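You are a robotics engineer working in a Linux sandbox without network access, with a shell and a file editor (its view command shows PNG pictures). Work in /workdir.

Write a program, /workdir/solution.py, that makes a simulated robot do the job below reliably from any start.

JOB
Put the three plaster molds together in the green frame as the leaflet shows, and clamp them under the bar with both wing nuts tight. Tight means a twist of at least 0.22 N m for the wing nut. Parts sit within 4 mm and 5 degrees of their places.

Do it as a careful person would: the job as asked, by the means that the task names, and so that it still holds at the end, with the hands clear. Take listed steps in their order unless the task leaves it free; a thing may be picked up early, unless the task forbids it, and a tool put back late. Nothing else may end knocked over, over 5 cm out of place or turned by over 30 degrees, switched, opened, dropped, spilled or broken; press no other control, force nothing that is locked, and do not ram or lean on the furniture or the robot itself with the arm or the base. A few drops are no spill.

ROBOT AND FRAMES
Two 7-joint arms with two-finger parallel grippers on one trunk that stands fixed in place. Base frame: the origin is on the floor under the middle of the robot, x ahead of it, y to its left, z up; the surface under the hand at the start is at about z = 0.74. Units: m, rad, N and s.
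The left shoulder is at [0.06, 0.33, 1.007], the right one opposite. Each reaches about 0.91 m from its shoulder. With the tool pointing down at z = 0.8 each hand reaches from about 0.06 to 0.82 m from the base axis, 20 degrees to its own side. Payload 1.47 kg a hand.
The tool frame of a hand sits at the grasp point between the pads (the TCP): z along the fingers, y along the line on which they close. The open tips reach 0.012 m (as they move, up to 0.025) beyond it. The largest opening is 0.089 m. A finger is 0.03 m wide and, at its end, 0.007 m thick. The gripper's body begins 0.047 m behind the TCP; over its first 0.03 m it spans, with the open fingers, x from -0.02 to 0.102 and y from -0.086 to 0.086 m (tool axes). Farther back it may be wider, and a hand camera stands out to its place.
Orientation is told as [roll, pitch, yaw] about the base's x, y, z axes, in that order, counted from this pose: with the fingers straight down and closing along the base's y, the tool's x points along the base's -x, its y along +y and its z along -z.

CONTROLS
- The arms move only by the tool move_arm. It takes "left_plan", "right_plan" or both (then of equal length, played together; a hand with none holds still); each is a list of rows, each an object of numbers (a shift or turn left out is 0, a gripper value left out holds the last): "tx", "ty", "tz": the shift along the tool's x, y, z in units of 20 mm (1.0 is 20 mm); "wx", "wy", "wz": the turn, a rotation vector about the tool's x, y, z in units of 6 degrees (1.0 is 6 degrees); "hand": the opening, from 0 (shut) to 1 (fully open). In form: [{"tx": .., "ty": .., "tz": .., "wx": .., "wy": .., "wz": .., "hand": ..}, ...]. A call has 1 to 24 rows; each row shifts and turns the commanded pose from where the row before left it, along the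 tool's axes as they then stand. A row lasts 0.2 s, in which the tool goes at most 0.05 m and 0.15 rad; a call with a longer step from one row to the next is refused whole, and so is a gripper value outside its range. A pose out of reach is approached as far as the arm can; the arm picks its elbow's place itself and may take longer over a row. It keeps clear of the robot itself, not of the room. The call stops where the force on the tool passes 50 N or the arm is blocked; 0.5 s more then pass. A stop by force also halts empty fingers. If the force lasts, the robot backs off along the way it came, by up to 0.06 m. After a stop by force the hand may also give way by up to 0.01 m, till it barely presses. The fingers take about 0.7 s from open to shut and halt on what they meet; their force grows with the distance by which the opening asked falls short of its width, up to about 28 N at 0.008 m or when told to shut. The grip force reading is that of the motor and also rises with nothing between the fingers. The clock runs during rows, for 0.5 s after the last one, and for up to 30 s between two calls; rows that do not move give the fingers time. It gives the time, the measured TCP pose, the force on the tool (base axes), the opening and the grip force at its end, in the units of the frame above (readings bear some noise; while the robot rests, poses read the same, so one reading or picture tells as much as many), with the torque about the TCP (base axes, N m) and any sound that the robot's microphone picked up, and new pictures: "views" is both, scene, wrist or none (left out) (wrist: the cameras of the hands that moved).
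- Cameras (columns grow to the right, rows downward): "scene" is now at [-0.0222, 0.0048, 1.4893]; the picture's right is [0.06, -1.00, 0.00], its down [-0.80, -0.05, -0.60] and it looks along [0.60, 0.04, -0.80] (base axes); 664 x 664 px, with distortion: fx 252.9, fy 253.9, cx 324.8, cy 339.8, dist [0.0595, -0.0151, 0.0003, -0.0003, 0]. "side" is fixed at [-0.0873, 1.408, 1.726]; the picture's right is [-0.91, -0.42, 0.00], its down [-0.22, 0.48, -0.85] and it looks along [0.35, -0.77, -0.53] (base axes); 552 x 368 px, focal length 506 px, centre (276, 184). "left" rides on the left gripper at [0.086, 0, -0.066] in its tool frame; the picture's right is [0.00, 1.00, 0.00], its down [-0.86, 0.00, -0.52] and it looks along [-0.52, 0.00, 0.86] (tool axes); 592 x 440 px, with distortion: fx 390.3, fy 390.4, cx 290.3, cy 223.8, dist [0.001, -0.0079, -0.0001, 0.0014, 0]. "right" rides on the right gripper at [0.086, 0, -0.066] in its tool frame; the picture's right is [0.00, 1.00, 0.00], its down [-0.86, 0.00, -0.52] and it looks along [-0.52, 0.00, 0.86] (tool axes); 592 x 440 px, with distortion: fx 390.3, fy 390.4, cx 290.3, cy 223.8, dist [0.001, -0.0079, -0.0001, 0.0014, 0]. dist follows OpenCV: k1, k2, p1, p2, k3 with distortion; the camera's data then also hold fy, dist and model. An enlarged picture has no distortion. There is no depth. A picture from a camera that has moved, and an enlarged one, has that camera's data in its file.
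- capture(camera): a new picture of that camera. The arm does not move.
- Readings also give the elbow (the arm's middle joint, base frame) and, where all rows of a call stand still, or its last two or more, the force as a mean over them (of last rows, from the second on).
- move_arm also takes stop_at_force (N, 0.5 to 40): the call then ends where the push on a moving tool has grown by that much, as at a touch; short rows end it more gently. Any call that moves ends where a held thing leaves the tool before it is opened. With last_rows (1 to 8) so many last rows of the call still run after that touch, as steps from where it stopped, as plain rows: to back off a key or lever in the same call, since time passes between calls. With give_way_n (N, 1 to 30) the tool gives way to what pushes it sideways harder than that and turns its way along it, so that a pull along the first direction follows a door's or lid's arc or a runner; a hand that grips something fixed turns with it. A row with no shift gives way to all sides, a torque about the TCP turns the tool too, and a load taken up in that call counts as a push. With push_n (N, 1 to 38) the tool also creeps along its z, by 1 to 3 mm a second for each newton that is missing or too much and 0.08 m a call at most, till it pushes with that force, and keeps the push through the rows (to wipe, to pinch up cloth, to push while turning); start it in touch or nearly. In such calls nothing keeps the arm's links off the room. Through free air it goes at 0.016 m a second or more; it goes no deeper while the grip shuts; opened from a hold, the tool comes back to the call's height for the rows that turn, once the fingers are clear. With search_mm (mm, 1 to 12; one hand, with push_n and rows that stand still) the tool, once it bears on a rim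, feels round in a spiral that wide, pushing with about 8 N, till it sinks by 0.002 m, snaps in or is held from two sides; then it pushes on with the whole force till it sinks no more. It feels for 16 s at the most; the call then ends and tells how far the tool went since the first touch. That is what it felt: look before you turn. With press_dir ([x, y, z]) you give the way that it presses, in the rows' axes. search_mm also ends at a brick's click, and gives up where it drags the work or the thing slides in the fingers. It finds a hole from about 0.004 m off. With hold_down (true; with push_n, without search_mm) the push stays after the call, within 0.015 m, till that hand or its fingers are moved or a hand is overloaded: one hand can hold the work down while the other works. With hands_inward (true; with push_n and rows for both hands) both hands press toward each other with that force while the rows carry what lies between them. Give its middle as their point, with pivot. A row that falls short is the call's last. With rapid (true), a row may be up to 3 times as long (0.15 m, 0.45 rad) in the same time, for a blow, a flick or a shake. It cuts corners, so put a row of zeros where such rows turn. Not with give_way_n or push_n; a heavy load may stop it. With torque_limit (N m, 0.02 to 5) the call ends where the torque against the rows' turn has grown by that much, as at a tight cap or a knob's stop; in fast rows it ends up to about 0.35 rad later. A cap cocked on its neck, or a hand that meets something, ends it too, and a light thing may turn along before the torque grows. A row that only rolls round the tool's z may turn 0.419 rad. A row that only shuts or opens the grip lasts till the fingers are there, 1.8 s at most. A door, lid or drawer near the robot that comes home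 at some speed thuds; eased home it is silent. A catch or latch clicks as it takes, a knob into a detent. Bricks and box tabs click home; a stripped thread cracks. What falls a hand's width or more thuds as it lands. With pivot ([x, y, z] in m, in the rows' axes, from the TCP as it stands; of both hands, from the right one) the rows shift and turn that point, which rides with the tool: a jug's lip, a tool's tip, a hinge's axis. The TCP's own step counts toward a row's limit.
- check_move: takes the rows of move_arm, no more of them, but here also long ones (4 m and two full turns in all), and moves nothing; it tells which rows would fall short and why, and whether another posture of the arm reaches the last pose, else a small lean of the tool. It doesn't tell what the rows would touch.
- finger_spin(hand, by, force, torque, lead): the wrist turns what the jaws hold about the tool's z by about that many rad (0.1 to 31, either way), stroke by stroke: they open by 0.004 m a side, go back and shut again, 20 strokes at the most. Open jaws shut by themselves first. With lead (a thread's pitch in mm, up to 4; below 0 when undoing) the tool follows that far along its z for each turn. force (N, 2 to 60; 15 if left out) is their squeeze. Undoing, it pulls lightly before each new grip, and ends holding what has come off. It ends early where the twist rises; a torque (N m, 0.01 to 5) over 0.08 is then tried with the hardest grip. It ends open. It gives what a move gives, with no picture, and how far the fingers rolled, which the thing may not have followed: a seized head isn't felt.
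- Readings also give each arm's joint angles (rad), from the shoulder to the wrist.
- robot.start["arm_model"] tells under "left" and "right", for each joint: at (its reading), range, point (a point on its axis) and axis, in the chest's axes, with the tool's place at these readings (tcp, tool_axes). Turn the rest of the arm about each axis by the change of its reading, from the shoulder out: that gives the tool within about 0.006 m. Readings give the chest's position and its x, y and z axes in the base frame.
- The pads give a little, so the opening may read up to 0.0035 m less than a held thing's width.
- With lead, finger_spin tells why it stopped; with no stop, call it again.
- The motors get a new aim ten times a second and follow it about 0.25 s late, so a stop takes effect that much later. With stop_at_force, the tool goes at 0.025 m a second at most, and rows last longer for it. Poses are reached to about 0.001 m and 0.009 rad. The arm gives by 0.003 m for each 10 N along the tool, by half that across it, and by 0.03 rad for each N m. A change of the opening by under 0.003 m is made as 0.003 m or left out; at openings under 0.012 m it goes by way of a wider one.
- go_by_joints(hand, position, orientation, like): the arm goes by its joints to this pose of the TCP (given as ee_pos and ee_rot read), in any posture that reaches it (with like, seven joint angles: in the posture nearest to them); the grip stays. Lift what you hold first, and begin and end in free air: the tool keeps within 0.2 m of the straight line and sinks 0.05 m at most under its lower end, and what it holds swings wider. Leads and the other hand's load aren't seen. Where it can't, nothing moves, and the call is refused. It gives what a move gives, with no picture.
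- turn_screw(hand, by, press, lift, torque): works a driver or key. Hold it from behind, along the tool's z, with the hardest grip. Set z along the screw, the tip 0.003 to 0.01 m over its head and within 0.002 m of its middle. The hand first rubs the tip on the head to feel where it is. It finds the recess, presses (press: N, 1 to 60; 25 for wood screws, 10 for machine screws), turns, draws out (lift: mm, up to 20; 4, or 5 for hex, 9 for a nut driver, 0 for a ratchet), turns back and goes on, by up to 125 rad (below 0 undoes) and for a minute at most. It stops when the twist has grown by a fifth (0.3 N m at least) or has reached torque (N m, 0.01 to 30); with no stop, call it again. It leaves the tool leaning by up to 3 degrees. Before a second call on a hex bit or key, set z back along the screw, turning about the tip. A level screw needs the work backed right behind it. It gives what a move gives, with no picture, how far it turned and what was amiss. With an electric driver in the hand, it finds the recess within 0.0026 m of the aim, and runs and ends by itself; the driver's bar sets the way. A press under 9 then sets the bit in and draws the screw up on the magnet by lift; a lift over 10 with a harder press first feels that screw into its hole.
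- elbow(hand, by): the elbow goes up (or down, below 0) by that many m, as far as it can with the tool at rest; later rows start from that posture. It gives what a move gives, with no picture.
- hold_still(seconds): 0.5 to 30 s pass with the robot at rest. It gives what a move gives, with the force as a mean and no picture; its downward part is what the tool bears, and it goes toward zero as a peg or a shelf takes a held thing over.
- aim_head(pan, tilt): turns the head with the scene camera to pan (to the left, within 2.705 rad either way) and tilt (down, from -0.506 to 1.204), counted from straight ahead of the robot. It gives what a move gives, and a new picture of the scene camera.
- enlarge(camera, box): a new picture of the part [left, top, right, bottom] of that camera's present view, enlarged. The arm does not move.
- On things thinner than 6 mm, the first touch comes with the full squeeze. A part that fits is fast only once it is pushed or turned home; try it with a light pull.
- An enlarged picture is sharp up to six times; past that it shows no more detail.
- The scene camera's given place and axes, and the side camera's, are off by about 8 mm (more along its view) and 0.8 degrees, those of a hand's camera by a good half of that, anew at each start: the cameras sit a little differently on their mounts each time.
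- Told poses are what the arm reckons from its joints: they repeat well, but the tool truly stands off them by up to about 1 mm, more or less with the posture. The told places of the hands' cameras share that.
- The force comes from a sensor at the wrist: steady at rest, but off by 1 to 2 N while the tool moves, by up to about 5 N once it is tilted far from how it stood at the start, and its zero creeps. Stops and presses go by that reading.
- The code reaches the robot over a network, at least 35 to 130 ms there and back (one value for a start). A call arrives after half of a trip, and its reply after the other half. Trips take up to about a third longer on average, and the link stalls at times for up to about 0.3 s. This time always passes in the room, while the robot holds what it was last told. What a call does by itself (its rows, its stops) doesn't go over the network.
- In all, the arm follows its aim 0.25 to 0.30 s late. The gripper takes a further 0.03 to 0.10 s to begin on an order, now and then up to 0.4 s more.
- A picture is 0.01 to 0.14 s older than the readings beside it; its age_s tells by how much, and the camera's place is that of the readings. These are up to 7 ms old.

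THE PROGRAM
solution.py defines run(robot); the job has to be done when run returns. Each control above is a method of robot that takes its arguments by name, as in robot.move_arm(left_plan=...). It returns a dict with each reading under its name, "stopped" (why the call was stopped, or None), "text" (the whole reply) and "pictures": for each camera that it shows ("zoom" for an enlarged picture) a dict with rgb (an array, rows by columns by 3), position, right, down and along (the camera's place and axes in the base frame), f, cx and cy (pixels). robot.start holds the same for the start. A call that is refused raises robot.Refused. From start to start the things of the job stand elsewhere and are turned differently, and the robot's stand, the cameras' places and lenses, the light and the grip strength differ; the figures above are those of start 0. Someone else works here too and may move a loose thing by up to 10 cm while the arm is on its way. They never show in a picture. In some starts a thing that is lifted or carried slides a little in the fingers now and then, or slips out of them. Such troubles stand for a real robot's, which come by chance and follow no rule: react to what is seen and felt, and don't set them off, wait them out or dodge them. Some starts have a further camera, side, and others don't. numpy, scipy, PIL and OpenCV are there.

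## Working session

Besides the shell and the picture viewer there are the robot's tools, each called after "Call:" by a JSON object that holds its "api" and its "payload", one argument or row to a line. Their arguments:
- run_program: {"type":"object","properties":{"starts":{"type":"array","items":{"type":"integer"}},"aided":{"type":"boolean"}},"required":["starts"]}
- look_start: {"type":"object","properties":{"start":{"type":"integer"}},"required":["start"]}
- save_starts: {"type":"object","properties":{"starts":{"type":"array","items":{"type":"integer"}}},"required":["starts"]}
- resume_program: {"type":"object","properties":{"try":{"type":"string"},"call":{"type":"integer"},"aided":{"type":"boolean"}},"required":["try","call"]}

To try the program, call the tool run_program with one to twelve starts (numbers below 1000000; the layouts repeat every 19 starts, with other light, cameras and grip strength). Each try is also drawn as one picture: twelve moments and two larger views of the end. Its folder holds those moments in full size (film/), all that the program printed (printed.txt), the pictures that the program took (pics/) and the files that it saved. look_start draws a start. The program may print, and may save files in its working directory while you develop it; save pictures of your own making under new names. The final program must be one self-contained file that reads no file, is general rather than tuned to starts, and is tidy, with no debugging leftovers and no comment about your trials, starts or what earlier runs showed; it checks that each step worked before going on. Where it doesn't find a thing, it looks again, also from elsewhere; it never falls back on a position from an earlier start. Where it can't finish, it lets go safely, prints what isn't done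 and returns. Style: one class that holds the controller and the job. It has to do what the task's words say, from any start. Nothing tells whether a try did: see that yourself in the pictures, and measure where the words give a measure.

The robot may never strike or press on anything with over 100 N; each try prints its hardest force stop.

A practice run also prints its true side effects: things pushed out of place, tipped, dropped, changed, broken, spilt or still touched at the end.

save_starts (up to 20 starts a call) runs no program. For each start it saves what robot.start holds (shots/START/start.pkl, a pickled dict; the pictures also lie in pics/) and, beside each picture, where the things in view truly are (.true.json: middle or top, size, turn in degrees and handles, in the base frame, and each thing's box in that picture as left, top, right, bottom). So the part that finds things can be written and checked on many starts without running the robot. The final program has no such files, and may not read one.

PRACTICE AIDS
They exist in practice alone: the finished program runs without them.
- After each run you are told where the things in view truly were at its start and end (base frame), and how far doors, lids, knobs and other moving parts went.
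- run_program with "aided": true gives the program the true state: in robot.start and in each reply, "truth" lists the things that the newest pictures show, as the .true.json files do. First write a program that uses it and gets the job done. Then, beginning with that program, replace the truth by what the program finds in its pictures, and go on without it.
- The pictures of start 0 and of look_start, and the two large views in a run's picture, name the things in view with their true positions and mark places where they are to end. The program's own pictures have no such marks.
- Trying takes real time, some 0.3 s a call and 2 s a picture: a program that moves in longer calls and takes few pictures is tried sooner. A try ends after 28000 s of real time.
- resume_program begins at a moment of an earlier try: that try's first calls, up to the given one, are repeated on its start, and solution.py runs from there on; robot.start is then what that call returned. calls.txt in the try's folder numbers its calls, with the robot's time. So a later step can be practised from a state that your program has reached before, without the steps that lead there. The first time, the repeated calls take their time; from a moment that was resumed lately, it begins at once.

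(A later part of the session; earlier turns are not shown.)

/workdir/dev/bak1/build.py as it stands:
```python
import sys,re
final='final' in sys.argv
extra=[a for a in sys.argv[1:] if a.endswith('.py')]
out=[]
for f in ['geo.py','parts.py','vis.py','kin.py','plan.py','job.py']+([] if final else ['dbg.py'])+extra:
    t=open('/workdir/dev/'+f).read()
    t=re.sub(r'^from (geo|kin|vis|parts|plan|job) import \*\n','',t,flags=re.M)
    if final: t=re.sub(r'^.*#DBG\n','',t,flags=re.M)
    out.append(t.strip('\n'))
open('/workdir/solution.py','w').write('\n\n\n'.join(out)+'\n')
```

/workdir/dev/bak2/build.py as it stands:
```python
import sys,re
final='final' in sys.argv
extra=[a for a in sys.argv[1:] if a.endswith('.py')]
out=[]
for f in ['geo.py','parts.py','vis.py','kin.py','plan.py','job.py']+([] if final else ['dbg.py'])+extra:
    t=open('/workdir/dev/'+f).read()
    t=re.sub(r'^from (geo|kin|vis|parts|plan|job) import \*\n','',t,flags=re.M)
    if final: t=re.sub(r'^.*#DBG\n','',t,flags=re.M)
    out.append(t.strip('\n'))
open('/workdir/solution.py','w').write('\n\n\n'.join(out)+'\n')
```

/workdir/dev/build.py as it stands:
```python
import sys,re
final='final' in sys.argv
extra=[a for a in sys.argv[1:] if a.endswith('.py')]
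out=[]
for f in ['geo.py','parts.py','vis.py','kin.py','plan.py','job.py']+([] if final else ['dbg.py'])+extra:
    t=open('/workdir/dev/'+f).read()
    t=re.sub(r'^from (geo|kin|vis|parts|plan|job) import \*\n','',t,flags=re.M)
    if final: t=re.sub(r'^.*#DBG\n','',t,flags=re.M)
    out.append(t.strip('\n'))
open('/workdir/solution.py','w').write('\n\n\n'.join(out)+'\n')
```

```bash
cd /workdir; ls runs | tail -5; wc -l solution.py; tail -40 solution.py; cat dev/warm_test.py | head -60; sed -n 235,250p runs/032_start62/calls.txt
```

```text
032_start78
033_start62
033_start64
033_start75
034_start62
2203 solution.py
def run(robot):
    MoldAssembly(robot).run()


_log = open("log.txt", "w")
_n = [0]
def LOG(*a): print(*a, file=_log, flush=True)
def show(t, rated=True):
    r = getattr(t, "rating", None) if rated else None
    return "%s %s yaw %.1f tilt %.1f" % (t.kind, (t.pose[:3, 3] * 1000).round(1).tolist(), heading(t.pose), np.degrees(np.arccos(np.clip(t.pose[2, 2], -1, 1)))) + (" R%.2f/%.2f/%.2f" % (r.edges, r.colour, r.length) if r else "")
def SAVE(view, scene):
    import pickle
    _n[0] += 1
    im = np.clip(view.image, 0, 255).astype(np.uint8).copy()
    for t in scene:
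        for u in edges_in(view, t, scene)[1]:
            cv2.circle(im, (int(u[0] * 16), int(u[1] * 16)), 12, (255, 0, 0), -1, cv2.LINE_AA, 4)
    cv2.imwrite("g%03d.jpg" % _n[0], im[..., ::-1], [1, 88])
    pickle.dump((view.told, view.pose, view.fingers[0].pose, [(t.kind, t.pose) for t in scene]), open("g%03d.pkl" % _n[0], "wb"))
    LOG("  saved g%03d" % _n[0])
def STATE(m):
    LOG("END t", m.reply["t"])
    LOG("STATE", repr(({h: x.round(6).tolist() for h, x in m.mounts.items()}, [(t.kind, t.pose.round(6).tolist()) for t in m.scene])))
np.set_printoptions(suppress=True, linewidth=200)


def run(robot):
    m = MoldAssembly(robot)
    m.mounts = {h: np.array(x) for h, x in {'left': [[0.999976, 0.006935, -0.000277, -0.005923], [-0.006933, 0.999954, 0.006605, -0.003279], [0.000323, -0.006603, 0.999978, 0.003357], [0.0, 0.0, 0.0, 1.0]], 'right': [[0.999996, 0.000161, -0.002791, 0.005471], [-0.000158, 0.999999, 0.001061, 0.001634], [0.002791, -0.00106, 0.999996, 0.000999], [0.0, 0.0, 0.0, 1.0]]}.items()}
    m.scene = [thing(k, np.array(p)) for k, p in [('frame', [[-0.000919, 1.0, 2e-06, 0.559356], [-1.0, -0.000919, 1e-06, 0.051403], [1e-06, -2e-06, 1.0, 0.752003], [0.0, 0.0, 0.0, 1.0]]), ('board', [[-0.001509, 0.999999, -0.0, 0.500989], [-0.999999, -0.001509, -1e-06, 0.052288], [-1e-06, 0.0, 1.0, 0.752], [0.0, 0.0, 0.0, 1.0]]), ('leaflet', [[0.230398, 0.973096, -0.0, 0.741767], [-0.973096, 0.230398, 0.0, 0.044645], [0.0, -0.0, 1.0, 0.741], [0.0, 0.0, 0.0, 1.0]]), ('bar', [[-0.001393, 0.999999, 0.0, 0.440679], [-0.999999, -0.001393, -0.0, 0.051302], [-0.0, -0.0, 1.0, 0.761], [0.0, 0.0, 0.0, 1.0]]), ('collar', [[-0.005551, -0.999985, 0.0, 0.560184], [0.999985, -0.005551, 0.0, -0.036568], [-0.0, 0.0, 1.0, 0.852999], [0.0, 0.0, 0.0, 1.0]]), ('collar', [[-0.000114, -1.0, 0.0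, 0.560719], [1.0, -0.000114, -0.0, 0.05192], [0.0, 0.0, 1.0, 0.853], [0.0, 0.0, 0.0, 1.0]]), ('collar', [[0.004589, 0.997682, -0.067891, 0.557484], [-0.999989, 0.004668, 0.001002, 0.139826], [0.001317, 0.067886, 0.997692, 0.855858], [0.0, 0.0, 0.0, 1.0]]), ('foot', [[-0.001182, -0.999999, 1e-06, 0.559673], [0.999999, -0.001182, 1e-06, -0.037268], [-1e-06, 1e-06, 1.0, 0.773001], [0.0, 0.0, 0.0, 1.0]]), ('foot', [[-0.001964, -0.999998, 2e-06, 0.559431], [0.999998, -0.001964, 1e-06, 0.051024], [-1e-06, 2e-06, 1.0, 0.773002], [0.0, 0.0, 0.0, 1.0]]), ('half', [[-0.007056, -0.999975, 1e-06, 0.538193], [0.999975, -0.007056, 0.0, 0.051538], [-0.0, 1e-06, 1.0, 0.811996], [0.0, 0.0, 0.0, 1.0]]), ('foot', [[-0.00197, 0.999998, 2e-06, 0.559722], [-0.999998, -0.00197, 1e-06, 0.139083], [1e-06, -2e-06, 1.0, 0.773003], [0.0, 0.0, 0.0, 1.0]]), ('half', [[-0.000948, -1.0, 1e-06, 0.538397], [1.0, -0.000948, 0.0, -0.037765], [-0.0, 1e-06, 1.0, 0.811996], [0.0, 0.0, 0.0, 1.0]]), ('half', [[0.001805, 0.999998, 1e-06, 0.580743], [-0.999998, 0.001805, 0.0, -0.037335], [0.0, -1e-06, 1.0, 0.811996], [0.0, 0.0, 0.0, 1.0]]), ('half', [[0.00679, 0.999977, 1e-06, 0.580752], [-0.999977, 0.00679, -0.0, 0.051238], [-0.0, -1e-06, 1.0, 0.811995], [0.0, 0.0, 0.0, 1.0]]), ('half', [[0.002252, 0.999997, 0.0, 0.580701], [-0.999997, 0.002252, -0.0, 0.13961], [-0.0, -0.0, 1.0, 0.811999], [0.0, 0.0, 0.0, 1.0]]), ('half', [[0.001959, -0.999998, 0.0, 0.54032], [0.999998, 0.001959, 0.0, 0.138916], [-0.0, 0.0, 1.0, 0.812], [0.0, 0.0, 0.0, 1.0]]), ('nut', [[-0.065568, 0.483766, 0.872738, 0.351472], [0.997848, 0.031788, 0.057347, 0.041711], [-0.0, 0.87462, -0.48481, 0.759181], [0.0, 0.0, 0.0, 1.0]]), ('nut', [[0.377335, 0.448971, 0.809965, 0.368665], [0.926077, -0.182936, -0.330025, -0.053675], [-0.0, 0.87462, -0.48481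, 0.759181], [0.0, 0.0, 0.0, 1.0]])]]
    m.frame, m.board = m.scene[:2]
    m.busy, m.seen = 'right', len(m.scene)
    m.take_stock()
    try:
        m.assemble()
        m.tighten()
    except Exception:
        import traceback; LOG(traceback.format_exc()); print("failed")
    m.park()
    STATE(m)

def run(robot):
    m = MoldAssembly(robot)
    m.mounts = {h: np.array(x) for h, x in {'left': [[0.999976, 0.006935, -0.000277, -0.005923], [-0.006933, 0.999954, 0.006605, -0.003279], [0.000323, -0.006603, 0.999978, 0.003357], [0.0, 0.0, 0.0, 1.0]], 'right': [[0.999996, 0.000161, -0.002791, 0.005471], [-0.000158, 0.999999, 0.001061, 0.001634], [0.002791, -0.00106, 0.999996, 0.000999], [0.0, 0.0, 0.0, 1.0]]}.items()}
    m.scene = [thing(k, np.array(p)) for k, p in [('frame', [[-0.000919, 1.0, 2e-06, 0.559356], [-1.0, -0.000919, 1e-06, 0.051403], [1e-06, -2e-06, 1.0, 0.752003], [0.0, 0.0, 0.0, 1.0]]), ('board', [[-0.001509, 0.999999, -0.0, 0.500989], [-0.999999, -0.001509, -1e-06, 0.052288], [-1e-06, 0.0, 1.0, 0.752], [0.0, 0.0, 0.0, 1.0]]), ('leaflet', [[0.230398, 0.973096, -0.0, 0.741767], [-0.973096, 0.230398, 0.0, 0.044645], [0.0, -0.0, 1.0, 0.741], [0.0, 0.0, 0.0, 1.0]]), ('bar', [[-0.001393, 0.999999, 0.0, 0.440679], [-0.999999, -0.001393, -0.0, 0.051302], [-0.0, -0.0, 1.0, 0.761], [0.0, 0.0, 0.0, 1.0]]), ('collar', [[-0.005551, -0.999985, 0.0, 0.560184], [0.999985, -0.005551, 0.0, -0.036568], [-0.0, 0.0, 1.0, 0.852999], [0.0, 0.0, 0.0, 1.0]]), ('collar', [[-0.000114, -1.0, 0.0, 0.560719], [1.0, -0.000114, -0.0, 0.05192], [0.0, 0.0, 1.0, 0.853], [0.0, 0.0, 0.0, 1.0]]), ('collar', [[0.004589, 0.997682, -0.067891, 0.557484], [-0.999989, 0.004668, 0.001002, 0.139826], [0.001317, 0.067886, 0.997692, 0.855858], [0.0, 0.0, 0.0, 1.0]]), ('foot', [[-0.001182, -0.999999, 1e-06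, 0.559673], [0.999999, -0.001182, 1e-06, -0.037268], [-1e-06, 1e-06, 1.0, 0.773001], [0.0, 0.0, 0.0, 1.0]]), ('foot', [[-0.001964, -0.999998, 2e-06, 0.559431], [0.999998, -0.001964, 1e-06, 0.051024], [-1e-06, 2e-06, 1.0, 0.773002], [0.0, 0.0, 0.0, 1.0]]), ('half', [[-0.007056, -0.999975, 1e-06, 0.538193], [0.999975, -0.007056, 0.0, 0.051538], [-0.0, 1e-06, 1.0, 0.811996], [0.0, 0.0, 0.0, 1.0]]), ('foot', [[-0.00197, 0.999998, 2e-06, 0.559722], [-0.999998, -0.00197, 1e-06, 0.139083], [1e-06, -2e-06, 1.0, 0.773003], [0.0, 0.0, 0.0, 1.0]]), ('half', [[-0.000948, -1.0, 1e-06, 0.538397], [1.0, -0.000948, 0.0, -0.037765], [-0.0, 1e-06, 1.0, 0.811996], [0.0, 0.0, 0.0, 1.0]]), ('half', [[0.001805, 0.999998, 1e-06, 0.580743], [-0.999998, 0.001805, 0.0, -0.037335], [0.0, -1e-06, 1.0, 0.811996], [0.0, 0.0, 0.0, 1.0]]), ('half', [[0.00679, 0.999977, 1e-06, 0.580752], [-0.999977, 0.00679, -0.0, 0.051238], [-0.0, -1e-06, 1.0, 0.811995], [0.0, 0.0, 0.0, 1.0]]), ('half', [[0.002252, 0.999997, 0.0, 0.580701], [-0.999997, 0.002252, -0.0, 0.13961], [-0.0, -0.0, 1.0, 0.811999], [0.0, 0.0, 0.0, 1.0]]), ('half', [[0.001959, -0.999998, 0.0, 0.54032], [0.999998, 0.001959, 0.0, 0.138916], [-0.0, 0.0, 1.0, 0.812], [0.0, 0.0, 0.0, 1.0]]), ('nut', [[-0.065568, 0.483766, 0.872738, 0.351472], [0.997848, 0.031788, 0.057347, 0.041711], [-0.0, 0.87462, -0.48481, 0.759181], [0.0, 0.0, 0.0, 1.0]]), ('nut', [[0.377335, 0.448971, 0.809965, 0.368665], [0.926077, -0.182936, -0.330025, -0.053675], [-0.0, 0.87462, -0.48481, 0.759181], [0.0, 0.0, 0.0, 1.0]])]]
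    m.frame, m.board = m.scene[:2]
    m.busy, m.seen = 'right', len(m.scene)
    m.take_stock()
    try:
        m.assemble()
        m.tighten()
    except Exception:
        import traceback; LOG(traceback.format_exc()); print("failed")
    m.park()
    STATE(m)
235 535.4 s move_arm
236 537.0 s move_arm
237 537.0 s capture
238 539.0 s move_arm
239 540.0 s move_arm
240 540.9 s move_arm
241 543.4 s move_arm
242 545.5 s move_arm
243 547.2 s move_arm
244 549.0 s move_arm
245 551.2 s move_arm
246 551.3 s capture
247 554.5 s move_arm
248 560.2 s move_arm
249 564.0 s move_arm
250 569.5 s move_arm
```

Call:
{"api": "resume_program", "payload": {
  "try": "032_start62",
  "call": 245
}}

```text
start 62: the program ran to its end; ended at 1436 s after 448 calls; force stops 0; side effects: none; picture: runs/035_start62/film.png
truly, at the start (base frame, m): mold foot middle [0.7, 0.406, 0.758], turned -63.0 degrees; mold half middle [0.599, 0.29, 0.785], turned -90.0 degrees; mold half middle [0.601, -0.19, 0.785], turned 90.0 degrees; mold collar middle [0.603, -0.312, 0.764], turned 27.0 degrees; mold foot middle [0.532, 0.374, 0.763], turned 100.0 degrees; mold half middle [0.499, 0.29, 0.785], turned -90.0 degrees; mold half middle [0.537, -0.165, 0.785], turned 88.0 degrees; mold collar middle [0.427, -0.375, 0.759], turned -19.0 degrees; mold foot middle [0.37, 0.446, 0.762], turned 115.0 degrees; mold half middle [0.414, 0.309, 0.785], turned -5.0 degrees; mold half middle [0.346, -0.198, 0.785], turned -80.0 degrees; mold collar middle [0.385, -0.285, 0.764], turned -90.0 degrees; clamp bar middle [0.44, 0.05, 0.761], turned -90.0 degrees; wing nut middle [0.368, -0.055, 0.759], turned 68.0 degrees; wing nut middle [0.351, 0.04, 0.759], turned 94.0 degrees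; mold board middle [0.5, 0.05, 0.746], turned -90.0 degrees
truly, at the end (base frame, m): mold foot middle [0.561, -0.038, 0.773], turned -90.0 degrees; mold half middle [0.581, 0.139, 0.812], turned -90.0 degrees; mold half middle [0.542, 0.051, 0.812], turned 90.0 degrees; mold collar middle [0.562, -0.037, 0.852], turned 90.0 degrees; mold foot middle [0.561, 0.051, 0.773], turned 90.0 degrees; mold half middle [0.581, 0.051, 0.812], turned -90.0 degrees; mold half middle [0.542, -0.038, 0.812], turned 90.0 degrees; mold collar middle [0.562, 0.139, 0.852], turned 90.0 degrees; mold foot middle [0.561, 0.139, 0.773], turned 90.0 degrees; mold half middle [0.542, 0.139, 0.812], turned 90.0 degrees; mold half middle [0.581, -0.037, 0.812], turned -90.0 degrees; mold collar middle [0.562, 0.051, 0.852], turned -90.0 degrees; clamp bar middle [0.561, 0.051, 0.873], turned -90.0 degrees; wing nut middle [0.56, -0.099, 0.894], turned -134.0 degrees; wing nut middle [0.561, 0.201, 0.894], turned -139.0 degrees
Things lie otherwise than was thought; planning anew.
Things lie otherwise than was thought; planning anew.
Things lie otherwise than was thought; planning anew.
```

```bash
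cd /workdir; grep "^SURVEY\|^LOOK\|^STUDY\|nuts at\|short\|forget\|^END\|rough\|left the tool\|aside\|Error\|twisted" runs/035_start62/log.txt | cut -c1-170 | head -40; cd dev; python build.py final; wc -l ../solution.py; awk 'length>120' ../solution.py | wc -l; python /tmp/unused.py; grep -n "DBG\|LOG\|SAVE\|open(" ../solution.py | head; cp ../solution.py final_backup_2.py
```

```text
STUDY 3 nut [352.1, 40.5, 759.2] yaw 94.3 tilt 119.0 -> nut [352.0, 40.6, 759.5] yaw 93.9 tilt 119.1 0.84 t 641.9
  twisted 0.15 0.002 72.7 [0.04 0.04 0.03 0.05 0.04 0.04 0.04 0.05 0.05 0.06 0.08 0.07 0.08 0.09 0.09 0.1  0.11 0.08 0.14 0.11 0.14 0.18 0.15]
  twisted 0.24 -0.01 67.8 [0.09 0.07 0.07 0.08 0.12 0.12 0.16 0.15 0.16 0.15 0.19 0.18 0.15 0.21 0.23 0.23 0.21 0.2  0.25 0.26 0.23]
  twisted 0.33 0.0 6.0 [0.34 0.36 0.37]
  twisted 0.33 -0.01 19.4 [0.19 0.29 0.31 0.26 0.24 0.31 0.35 0.33]
nuts at [142.5, 142.5]
END t 1435.8
2120 ../solution.py
0
unused ['__init__']
undefined {'trouble'}
```

View /workdir/runs/035_start62/film.png

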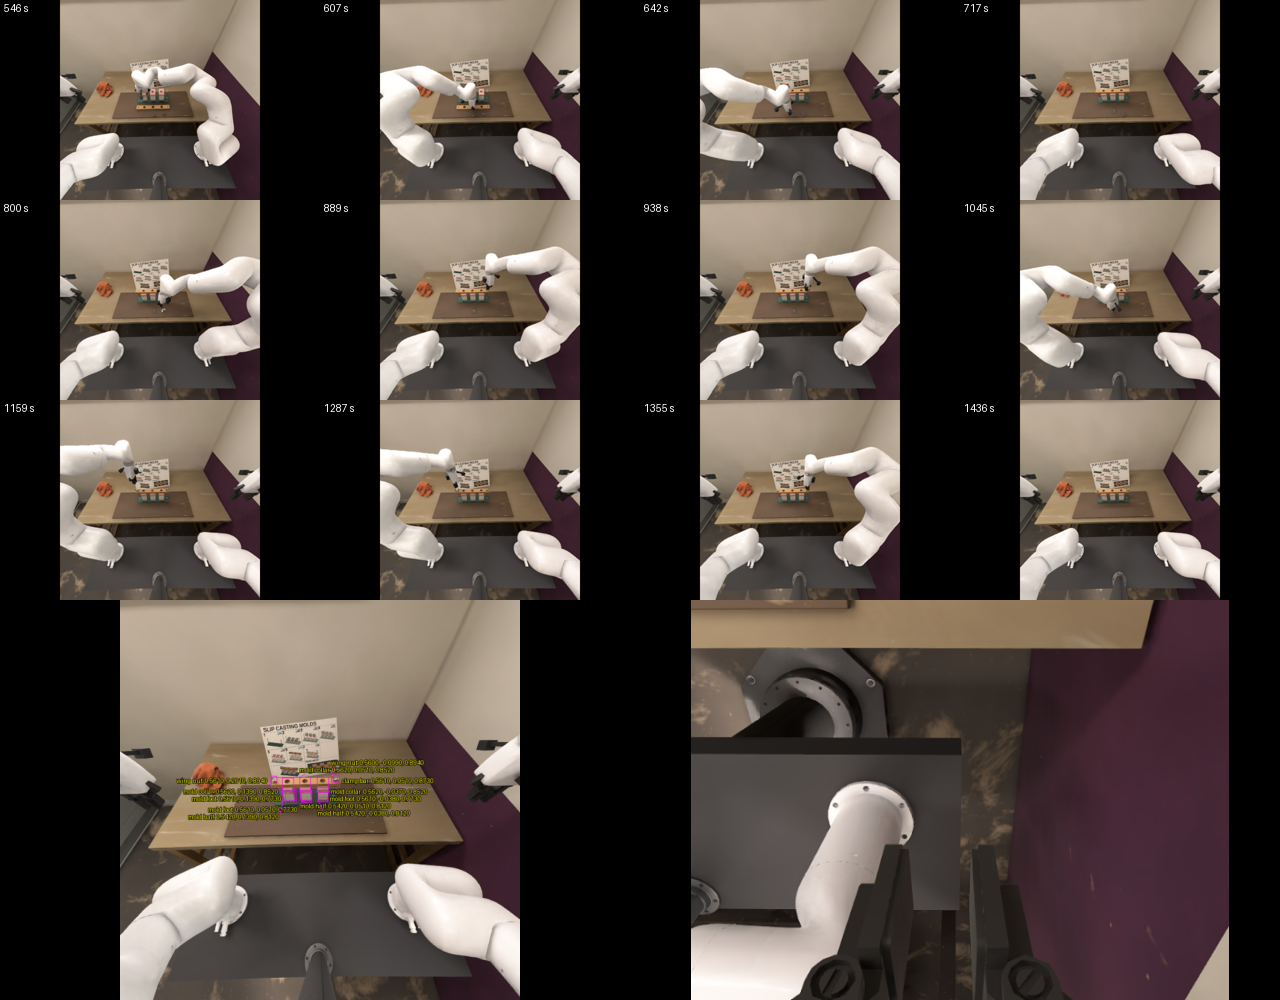

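```bash
cd /workdir; wc -c solution.py; sed -n 1,480p solution.py
```

```text
106630 solution.py
"""Sets three plaster molds in their frame and clamps them under the bar with two wing nuts.

The things are found by fitting edge models to the pictures of the hands' cameras. Each move is planned
over a relief of the scene, felt home with the force sensor, and checked in a new picture.
"""
from functools import lru_cache
from itertools import product
from types import SimpleNamespace as Record

import cv2
import numpy as np
from numpy.lib.stride_tricks import sliding_window_view
from scipy.spatial import ConvexHull
from scipy.spatial.transform import Rotation

MM = 0.001
UP = np.array([0.0, 0.0, 1.0])


# ---------------------------------------------------------------- poses

def pose(rot=None, pos=(0.0, 0.0, 0.0)):
    """The 4 x 4 pose of a rotation matrix and a position."""
    out = np.eye(4)
    if rot is not None:
        out[:3, :3] = rot
    out[:3, 3] = pos
    return out


def turn(axis, degrees):
    return pose(Rotation.from_euler(axis, degrees, degrees=True).as_matrix())


def shift(x=0.0, y=0.0, z=0.0):
    return pose(None, (x, y, z))


def inverse(a):
    return pose(a[:3, :3].T, -a[:3, :3].T @ a[:3, 3])


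def moved(a, points):
    return points @ a[:3, :3].T + a[:3, 3]


def from_twist(v):
    return pose(Rotation.from_rotvec(v[3:]).as_matrix(), v[:3])


def to_twist(a):
    return np.r_[a[:3, 3], Rotation.from_matrix(a[:3, :3]).as_rotvec()]


def nudged(place, step):
    """A pose shifted, and turned about its own origin, by a step in the base's axes."""
    return pose(Rotation.from_rotvec(step[3:]).as_matrix() @ place[:3, :3], place[:3, 3] + step[:3])


def offset_of(place, guess):
    spin = Rotation.from_matrix(place[:3, :3] @ guess[:3, :3].T).as_rotvec()
    return np.r_[place[:3, 3] - guess[:3, 3], spin]


def apart(a, b):
    """Distance (m) and angle (degrees) between two poses."""
    v = to_twist(inverse(a) @ b)
    return np.linalg.norm(v[:3]), np.degrees(np.linalg.norm(v[3:]))


def heading(a, axis=0):
    """The yaw (degrees) of one of a pose's axes."""
    return np.degrees(np.arctan2(a[1, axis], a[0, axis]))


def unit(v):
    return v / (np.linalg.norm(v, axis=-1, keepdims=True) + 1e-12)


# ---------------------------------------------------------------- shapes (given in mm)

def rect(x0, x1, y0, y1, z):
    return np.array([[x0, y0, z], [x1, y0, z], [x1, y1, z], [x0, y1, z]], float)


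def plate(wide, deep, z, x=0.0):
    return rect(x - wide / 2, x + wide / 2, -deep / 2, deep / 2, z)


def ring(radius, z, x=0.0, count=20):
    a = np.arange(count) * 2 * np.pi / count
    return np.c_[x + radius * np.cos(a), radius * np.sin(a), np.full(count, z)]


def block(x0, x1, y0, y1, z0, z1):
    return np.r_[rect(x0, x1, y0, y1, z0), rect(x0, x1, y0, y1, z1)]


def closed(loop):
    return np.r_[loop, loop[:1]]


def cage(low, high):
    """The edges of the prism between two loops."""
    return [closed(low), closed(high)] + [np.array(pair) for pair in zip(low, high)]


def along_lines(lines, step):
    """Evenly spaced points on polylines, and the lines' directions there."""
    points, tangents = [np.zeros((0, 3))], [np.zeros((0, 3))]
    for line in lines:
        for a, b in zip(line[:-1], line[1:]):
            count = max(1, int(round(np.linalg.norm(b - a) / step)))
            points.append(a + np.outer((np.arange(count) + 0.5) / count, b - a))
            tangents.append(np.tile(unit(b - a), (count, 1)))
    return np.vstack(points), np.vstack(tangents)


def shape(solids, lines, cones=(), step=2.5):
    """A body: convex solids that hide things, sharp edges, and cones (x, r0, z0, r1, z1)."""
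    solids = [s * MM for s in solids]
    faces = [np.unique(np.round(ConvexHull(s).equations, 6) + 0.0, axis=0) for s in solids]
    most = max(len(f) for f in faces)
    planes = np.stack([np.resize(f, (most, 4)) for f in faces], axis=1).astype(np.float32)
    points, tangents = along_lines(lines, step)
    corners = np.vstack(solids)
    return Record(solids=solids, planes=planes, points=points * MM, tangents=tangents, step=step * MM,
                  cones=np.array(cones) * MM, corners=corners[ConvexHull(corners).vertices],
                  low=corners.min(0), high=corners.max(0), radius=np.linalg.norm(corners, axis=1).max())


def heights(body, points):
    """How far points lie over the body's planes, by plane, solid and point."""
    return body.planes[..., :3] @ points.T.astype(np.float32) + body.planes[..., 3:]


def clearance(body, points):
    """About how far points are from the body; below 0 within it."""
    return heights(body, points).max(0).min(0)


def hidden(body, points, eye, skin=0.3 * MM):
    """Which points the body hides from the eye (all in the body's frame)."""
    start = heights(body, points) + skin
    rise = heights(body, eye[None]) + skin - start
    entering = rise < 0
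    cut = -start / (rise + 1e-12)
    enter, leave = (cut * entering).max(0).clip(0), np.where(entering, 1, cut).min(0).clip(None, 1)
    return (enter < leave).any(0)


def seen_edges(body, eye):
    """The edge points and their directions that an eye (in the body's frame) sees."""
    lines = []
    for x, r0, z0, r1, z1 in body.cones:
        out = eye[:2] - (x, 0.0)
        reach = (r0 + (r1 - r0) * (eye[2] - z0) / (z1 - z0)) / (np.linalg.norm(out) + 1e-9)
        for side in (-1, 1) if abs(reach) < 1 else ():
            a = np.arctan2(out[1], out[0]) + side * np.arccos(reach)
            lines.append(np.array([[x + r * np.cos(a), r * np.sin(a), z] for r, z in ((r0, z0), (r1, z1))]))
    points, tangents = along_lines(lines, body.step)
    points, tangents = np.vstack([body.points, points]), np.vstack([body.tangents, tangents])
    keep = ~hidden(body, points, eye)
    return points[keep], tangents[keep]


# ---------------------------------------------------------------- the things

TABLE, BOARD = 0.740, 0.752
FLOORS = BOARD + np.array([-12, 0, 10, 27, 89, 113, 131]) * MM
POCKETS, STUDS = (-88, 0, 88), (-150, 150)


def frame_shape():
    low, high = plate(334.6, 110.4, 0.8), plate(334.8, 110.8, 10)
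    solids, lines = [np.r_[low - (0, 0, 0.8), high]], cage(low, high)
    for x in POCKETS:
        for s in (-1, 1):
            solids.append(block(x + 27.5 * s, x + 30.5 * s, -46.5, 46.5, 0, 15))
            solids.append(block(x - 30.5, x + 30.5, 43.25 * s, 46.5 * s, 0, 15))
        lines += [closed(plate(*size, z, x)) for size in ((55, 86.5), (61, 93)) for z in (10, 15)]
    solids += [np.r_[ring(4, 0, x, 8), ring(4, 139, x, 8)] for x in STUDS]
    lines += [closed(ring(3, 139, x, 8)) for x in STUDS]
    return shape(solids, lines, [(x, 4, 20, 4, 137) for x in STUDS], 4)


def bar_shape():
    low, high = plate(336, 44, -9), plate(336, 44, 9)
    holes = [ring(13.5, 9, x) for x in POCKETS] + [ring(5, 9, x, 12) for x in STUDS]
    return shape([np.r_[low, high]], cage(low, high) + [closed(hole) for hole in holes], step=4)


def dished(height, side):
    """Solids and edges of a mold block with the tenons' recess in its top (1) or bottom (-1)."""
    z = side * height / 2
    back, face = plate(52, 84, -z), plate(52, 84, z)
    rim, floor = plate(41, 73, z), plate(38, 70, z - 5 * side)
    walls = [np.vstack([loop[[i - 1, i]] for loop in (back, face, rim, floor)]) for i in range(4)]
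    return walls + [np.r_[back, plate(52, 84, z - 5 * side)]], cage(back, face) + cage(rim, floor)


def foot_shape():
    return shape(*dished(22, 1))


def collar_shape():
    solids, lines = dished(24, -1)
    return shape(solids, lines + [closed(ring(13, 12)), closed(ring(8, -7))])


def half_shape():
    """A mold half: the cavity faces -y, its neck is up, the ridge is at +x."""
    cavity = [(10, -33), (14.5, -24), (16, -15), (15.6, -5), (7, 19.6), (8, 33)]
    outline = np.array([[-20, -21], [-26, -21], [-26, 21], [26, 21], [26, -21], [23.8, -21],
                        [21.5, -23.3], [20, -21]], float)
    ends = [np.c_[outline, np.full(len(outline), z)] for z in (-28, 28)]
    solids = [block(-26, 26, -5, 21, -28, 28)]
    lines = ends + [np.array([ends[0][i], ends[1][i]]) for i in (1, 2, 3, 4, 6)]
    for s, bore in ((-1, cavity[0][0]), (1, cavity[-1][0])):
        root, tip = rect(-20, 20, -21, 15, 28 * s), rect(-18.5, 18.5, -21, 13.5, 33 * s)
        mouth = ring(bore, 33 * s, 0, 16)[:9] - (0, 21, 0)
        lines += [root[[1, 2, 3, 0]], np.r_[mouth[:1], tip[[1, 2, 3, 0]], mouth[::-1]]]
        lines += [np.array(pair) for pair in zip(root, tip)]
        lines.append(np.array([[s * r, -21, z] for r, z in cavity]))
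        solids.append(block(16 * s, 26 * s, -21, 21, -28, 28))
        solids.append(np.r_[rect(-20, 20, bore - 21, 15, 27 * s), rect(-18.5, 18.5, bore - 21, 13.5, 33 * s)])
        solids += [np.r_[rect(e * bore, e * 20, -21, 15, 28 * s), rect(e * bore, e * 18.5, -21, 13.5, 33 * s)]
                   for e in (-1, 1)]
    return shape(solids, lines)


def nut_shape():
    """A wing nut; its origin is 12 mm over its base."""
    wing = [(8.7, -9.3), (14.9, -7.8), (23, 2.4), (21.8, 10.8), (14, 11.1), (7.3, 0.2)]
    solids = [np.r_[ring(9.5, -12, 0, 12), ring(8.1, 0.2, 0, 12)]]
    lines = [closed(ring(r, z, 0, 14)) for r, z in ((9.5, -12), (8.1, 0.2), (4.85, 0.2), (4.85, -12))]
    for s in (-1, 1):
        faces = [np.array([[s * x, y, z] for x, z in wing]) for y in (-1.65, 1.65)]
        solids.append(np.vstack(faces))
        lines += faces
    return shape(solids, lines, [(0, 9.5, -12, 8.1, 0.2)], 1.5)


def board_shape():
    """The board, and the table's front edge before it."""
    low, high = plate(780, 330, -12), plate(780, 330, 0)
    return shape([np.r_[low, high]], cage(low, high) + [rect(-390, 390, -205, 0, -12)[:2]], step=8)


def leaflet_shape():
    """The leaflet leans back (+y) on its wedge."""
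    face = np.array([[-213, 0, 0], [213, 0, 0], [213, 160, 256], [-213, 160, 256]], float)
    wedge = np.r_[rect(-205, 205, 2, 190, 0), [[-205, 95, 150], [205, 95, 150]]]
    return shape([np.r_[face, face + (0, 2, -1)], wedge], [closed(face)], step=8)


def kind_of(body, tint, count, rests=((0, 0),), usual=1, twin=True):
    """A kind of thing. Its rests are turns about its x and y, the usual ones first; a twin looks
    the same half a turn on."""
    return Record(body=body, tint=tint, count=count, rests=[turn("xy", rest) for rest in rests], usual=usual,
                  spins=[turn("z", a) for a in ((0, 180) if twin else (0,))])


ON_ANY_FACE = ((0, 0), (180, 0), (90, 0), (0, 90), (-90, 0), (0, -90))
KINDS = {"frame": kind_of(frame_shape(), "green", 1),
         "board": kind_of(board_shape(), None, 1),
         "leaflet": kind_of(leaflet_shape(), "pale", 1, twin=False),
         "bar": kind_of(bar_shape(), "yellow", 1),
         "foot": kind_of(foot_shape(), "pale", 3, ON_ANY_FACE[:4]),
         "half": kind_of(half_shape(), "pale", 6, ON_ANY_FACE, twin=False),
         "collar": kind_of(collar_shape(), "pink", 3, ON_ANY_FACE[:4]),
         "nut": kind_of(nut_shape(), "pale", 2, ((0, 0), (119, 0), (97.5, 11.5), (97.5, -11.5), (180, 0)), 4)}


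def thing(kind, place):
    """A thing of the scene, with the slot that it fills, the riders that sit fast on it, the pose that
    a close study last gave, and for a nut on its stud the hold that turns it and its level."""
    return Record(kind=kind, body=KINDS[kind].body, pose=place, slot=None, riders=[], studied=None,
                  hold=None, level=None)


def set_pose(item, place):
    for rider in item.riders:
        rider.pose = place @ inverse(item.pose) @ rider.pose
    item.pose = place


def but(items, *left_out):
    return [item for item in items if not any(item is other for other in left_out)]


def lowest(body, place):
    return moved(place, body.corners)[:, 2].min()


def set_on(body, rotation, x, y, z):
    """The pose of a body, so turned, that stands at (x, y) on a surface of height z."""
    return shift(x, y, z - lowest(body, rotation)) @ rotation


def slots(kind, xs, y, z, yaw=0):
    return kind, [shift(x * MM, y * MM, z * MM) @ turn("z", yaw) for x in xs]


STEPS = {"feet": slots("foot", POCKETS, 0, 21),
         "far halves": slots("half", POCKETS, 21, 60),
         "near halves": slots("half", POCKETS, -21, 60, 180),
         "collars": slots("collar", POCKETS, 0, 101),
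         "bar": slots("bar", (0,), 0, 122),
         "wing nuts": slots("nut", STUDS, 0, 150)}


# ---------------------------------------------------------------- pictures

GAMMA = 2.2
SWELL = 0.5 * MM  # bright parts seem a little large, and so a little high
MAP = np.stack(np.meshgrid(np.arange(0.12, 0.95, 0.003), np.arange(-0.75, 0.75, 0.003), 0.0), -1)[:, :, 0]


def finger_tip(width):
    """How far the finger tips reach beyond the TCP at an opening."""
    return np.sqrt(0.055 ** 2 - (width / 2 - 0.00894) ** 2) - 0.03004


def fingers_shape(width):
    """The fingers in the tool's frame, a little larger than life."""
    inner, tip = width / 2 / MM - 1, finger_tip(width) / MM + 1.5
    solids = [block(-16.5, 16.5, s * inner, s * (inner + 10), tip - 43, tip) for s in (-1, 1)]
    solids += [np.r_[rect(-11, 11, s * inner, s * (inner + 15), tip - 10),
                     rect(-11, 11, s * inner, s * (inner + 22), tip - 60)] for s in (-1, 1)]
    return shape(solids, [])


def tints_of(image):
    """Maps (0 to 255) of the things' colours, judged against the wood of board and table."""
    light = np.log(image + 4)
    red, yellow, lit = light[..., 0] - light[..., 1], light[..., 1] - light[..., 2], light[..., 1]
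    wood = (red > 0.05) & (red < 0.4) & (yellow > 0.12) & (lit > 3.7)
    usual = [np.median(m[wood]) for m in (red, yellow, lit)] if wood.mean() > 0.05 else (0.22, 0.26, 4.6)
    red, yellow, lit = red - usual[0], yellow - usual[1], lit - usual[2]
    cool = np.clip((-0.06 - yellow) / 0.08, 0, 1) * (lit > -0.6)
    pink = np.clip((red - 0.45 * yellow - 0.04) / 0.06, 0, 1)
    white = np.clip((-0.02 - yellow) / 0.04, 0, 1) * np.clip((lit - 0.1) / 0.2, 0, 1)
    maps = {"green": (red < -0.27) & (yellow > -0.35), "pink": cool * pink,
            "pale": np.maximum(cool, white) * (1 - pink) * (red > -0.3),
            "yellow": (yellow > 0.1) & (lit > 0.1) & (red < 0.25), "orange": (red > 0.3) & (yellow > 0.1)}
    return {name: (255 * m).astype(np.uint8) for name, m in maps.items()}


def make_view(picture, hand=None, tool=None, width=0.0):
    """A picture without distortion, with its camera's told pose."""
    rgb, f = picture["rgb"], picture["f"]
    lens = np.array([[f, 0, picture["cx"]], [0, f, picture["cy"]], [0, 0, 1]])
    if picture.get("dist") is not None:
        true = lens * [[1, 1, 1], [1, picture["fy"] / f, 1], [1, 1, 1]]
        rgb = cv2.undistort(np.ascontiguousarray(rgb), true, np.array(picture["dist"]), None, lens)
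    axes = Rotation.from_matrix(np.c_[picture["right"], picture["down"], picture["along"]])
    told = pose(axes.as_matrix(), picture["position"])
    fingers = [Record(body=fingers_shape(width), pose=tool)] if hand else []
    image = cv2.GaussianBlur(rgb.astype(np.float32) ** GAMMA, (0, 0), 0.8) ** (1 / GAMMA)
    return Record(image=image, tints=tints_of(image), f=f, centre=lens[:2, 2] - 0.5, hand=hand,
                  size=np.array(rgb.shape[1::-1]), told=told, pose=told, fingers=fingers)


def reduced(view, by):
    """The view with so many times fewer pixels each way."""
    image = cv2.resize(view.image, None, fx=1 / by, fy=1 / by, interpolation=cv2.INTER_AREA)
    return Record(**dict(vars(view), image=image, f=view.f / by, centre=(view.centre + 0.5) / by - 0.5,
                         size=view.size // by))


def project(view, points):
    """Pixels of points (base frame), and whether they are within the picture."""
    local = (points - view.pose[:3, 3]) @ view.pose[:3, :3]
    pixels = view.f * local[..., :2] / np.maximum(local[..., 2:], 0.01) + view.centre
    within = (pixels > 4) & (pixels < view.size - 5)
    return pixels, (local[..., 2] > 0.01) & within[..., 0] & within[..., 1]


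def in_sight(view, points, blockers):
    """Which points are in the picture and hidden neither by the fingers nor by the blockers."""
    seen, eye = project(view, points)[1], view.pose[:3, 3]
    blockers = view.fingers + [item for item in blockers if item.kind != "board"]
    middles = np.array([item.pose[:3, 3] - eye for item in blockers]).reshape(-1, 3)
    misses = (middles ** 2).sum(1)[:, None] - (middles @ unit(points - eye).T) ** 2
    for item, miss in zip(blockers, misses):
        near = seen & (miss < item.body.radius ** 2)
        if near.any():
            back = inverse(item.pose)
            seen[near] = ~hidden(item.body, moved(back, points[near]), moved(back, eye))
    return seen


def edges_in(view, item, scene):
    """A thing's visible edge points: in the base frame, as pixels, and their normals in the picture."""
    points, tangents = seen_edges(item.body, moved(inverse(item.pose), view.pose[:3, 3]))
    points, tangents = moved(item.pose, points), tangents @ item.pose[:3, :3].T
    keep = in_sight(view, points, but(scene, item))
    keep &= np.abs((tangents * unit(points - view.pose[:3, 3])).sum(1)) < 0.93
    points, tangents = points[keep], tangents[keep]
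    pixels = project(view, points)[0]
    run = unit(project(view, points + 0.1 * MM * tangents)[0] - pixels)
    return points, pixels, np.c_[-run[:, 1], run[:, 0]]


def sample(image, pixels):
    pixels = pixels.astype(np.float32)
    return cv2.remap(image, pixels[..., 0], pixels[..., 1], cv2.INTER_LINEAR, borderMode=cv2.BORDER_REPLICATE)


def edge_offsets(view, pixels, normals, reach):
    """For each point, how far along its normal the picture's likeliest edge lies, and its trust (0 to 1).
    With a long reach, the points first vote on a shift that they share."""
    steps = np.arange(-reach - 2, reach + 3)
    line = pixels[:, None] + steps[:, None] * normals[:, None]
    run = normals[:, None, ::-1] * (1, -1)
    profile = sum(sample(view.image, line + k * run) for k in (-1.5, 0, 1.5)) / 3
    contrast = np.linalg.norm(profile[:, 3:-1] - profile[:, 1:-3], axis=2) / 2
    light = profile ** GAMMA
    slope = np.linalg.norm(light[:, 2:] - light[:, :-2], axis=2)
    before, here, after = slope[:, :-2], slope[:, 1:-1], slope[:, 2:]
    offset = steps[2:-2] + 0.5 * (before - after) / np.minimum(before - 2 * here + after, -1e-6)
    trust = np.where((here > before) & (here >= after) & (contrast > 2.0), np.minimum(contrast / 8, 1), 0.0)
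    each, shared = np.arange(len(pixels)), 0.0
    if reach > 7:
        shifts = np.array([(u, v) for u in steps for v in steps if np.hypot(u, v) < reach])
        votes = cv2.GaussianBlur(trust * np.sqrt(contrast), (7, 1), 1.3)
        tally = votes[each, np.rint(shifts @ normals.T).astype(int) + reach].sum(1)
        shared = normals @ shifts[tally.argmax(), :, None]
    trust = trust / (1 + (3.5 * (offset - shared) / min(reach, 7)) ** 2)
    best = each, trust.argmax(1)
    return np.where(trust[best] > 0, offset[best], 0.0), trust[best]


# ---------------------------------------------------------------- fitting

def stiffness(sigmas, axes=np.eye(3)):
    """The weight of a guess whose errors along and about the axes are given in mm and degrees."""
    both = np.kron(np.eye(2), axes)
    return both @ np.diag((np.array(sigmas) * np.repeat([MM, np.pi / 180], 3)) ** -2) @ both.T


FLAT = stiffness([20, 20, 1, 0.1, 0.1, 5])
SLIDING = stiffness([30, 30, 0.01, 0.001, 0.001, 5])
RESTING = stiffness([4, 4, 2, 3, 3, 4])
LEVEL = stiffness([4, 4, 2, 0.001, 0.001, 5])
CLOSE_REACHES = (10, 8, 6, 5, 4, 3)


def adjust(views, loose, scene, reaches, sway=0.0, mounts=None):
    """Moves the loose things, given as (thing, stiffness), until their edges lie on those of the
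    pictures. Each camera may sway by about so many mm; given mounts are calibrated too."""
    guesses, sways = [item.pose for item, _ in loose], [np.eye(4)] * len(views)
    hands, bases = list(mounts or ()), [view.pose for view in views]
    size = 6 * (len(loose) + len(views) + len(hands))
    for reach in reaches:
        normal, pull = np.zeros((size, size)), np.zeros(size)
        for v, view in enumerate(views):
            cameras = [len(loose) + v] + ([len(loose) + len(views) + hands.index(view.hand)] if hands else [])
            for k, (item, _) in enumerate(loose):
                edges = [edges_in(view, part, scene) for part in [item] + item.riders]
                points, pixels, normals = (np.vstack(column) for column in zip(*edges))
                if len(points) < 12:
                    continue
                offset, trust = edge_offsets(view, pixels, normals, reach)
                weight = 0.3 * trust ** 2
                local = moved(inverse(view.pose), points)
                push = view.f / local[:, 2:] * np.c_[normals, -(normals * local[:, :2]).sum(1) / local[:, 2]]
                camera, push = -np.c_[push, np.cross(local, push)], push @ view.pose[:3, :3].T
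                jacobian = np.c_[push, np.cross(points - item.pose[:3, 3], push), np.tile(camera, len(cameras))]
                at = np.add.outer(6 * np.array([k] + cameras), np.arange(6)).ravel()
                normal[np.ix_(at, at)] += jacobian.T @ (jacobian * weight[:, None])
                pull[at] += jacobian.T @ (weight * offset)
        priors = [(offset_of(item.pose, guess), stiff) for (item, stiff), guess in zip(loose, guesses)]
        priors += [(to_twist(s), stiffness(np.repeat([sway, sway / 8], 3) + 1e-4)) for s in sways]
        priors += [(to_twist(mounts[hand]), stiffness(np.repeat([7, 0.6], 3))) for hand in hands]
        for k, (offset, stiff) in enumerate(priors):
            normal[6 * k:6 * k + 6, 6 * k:6 * k + 6] += stiff
            pull[6 * k:6 * k + 6] -= stiff @ offset
        steps = iter(np.linalg.solve(normal, pull).reshape(-1, 6))
```

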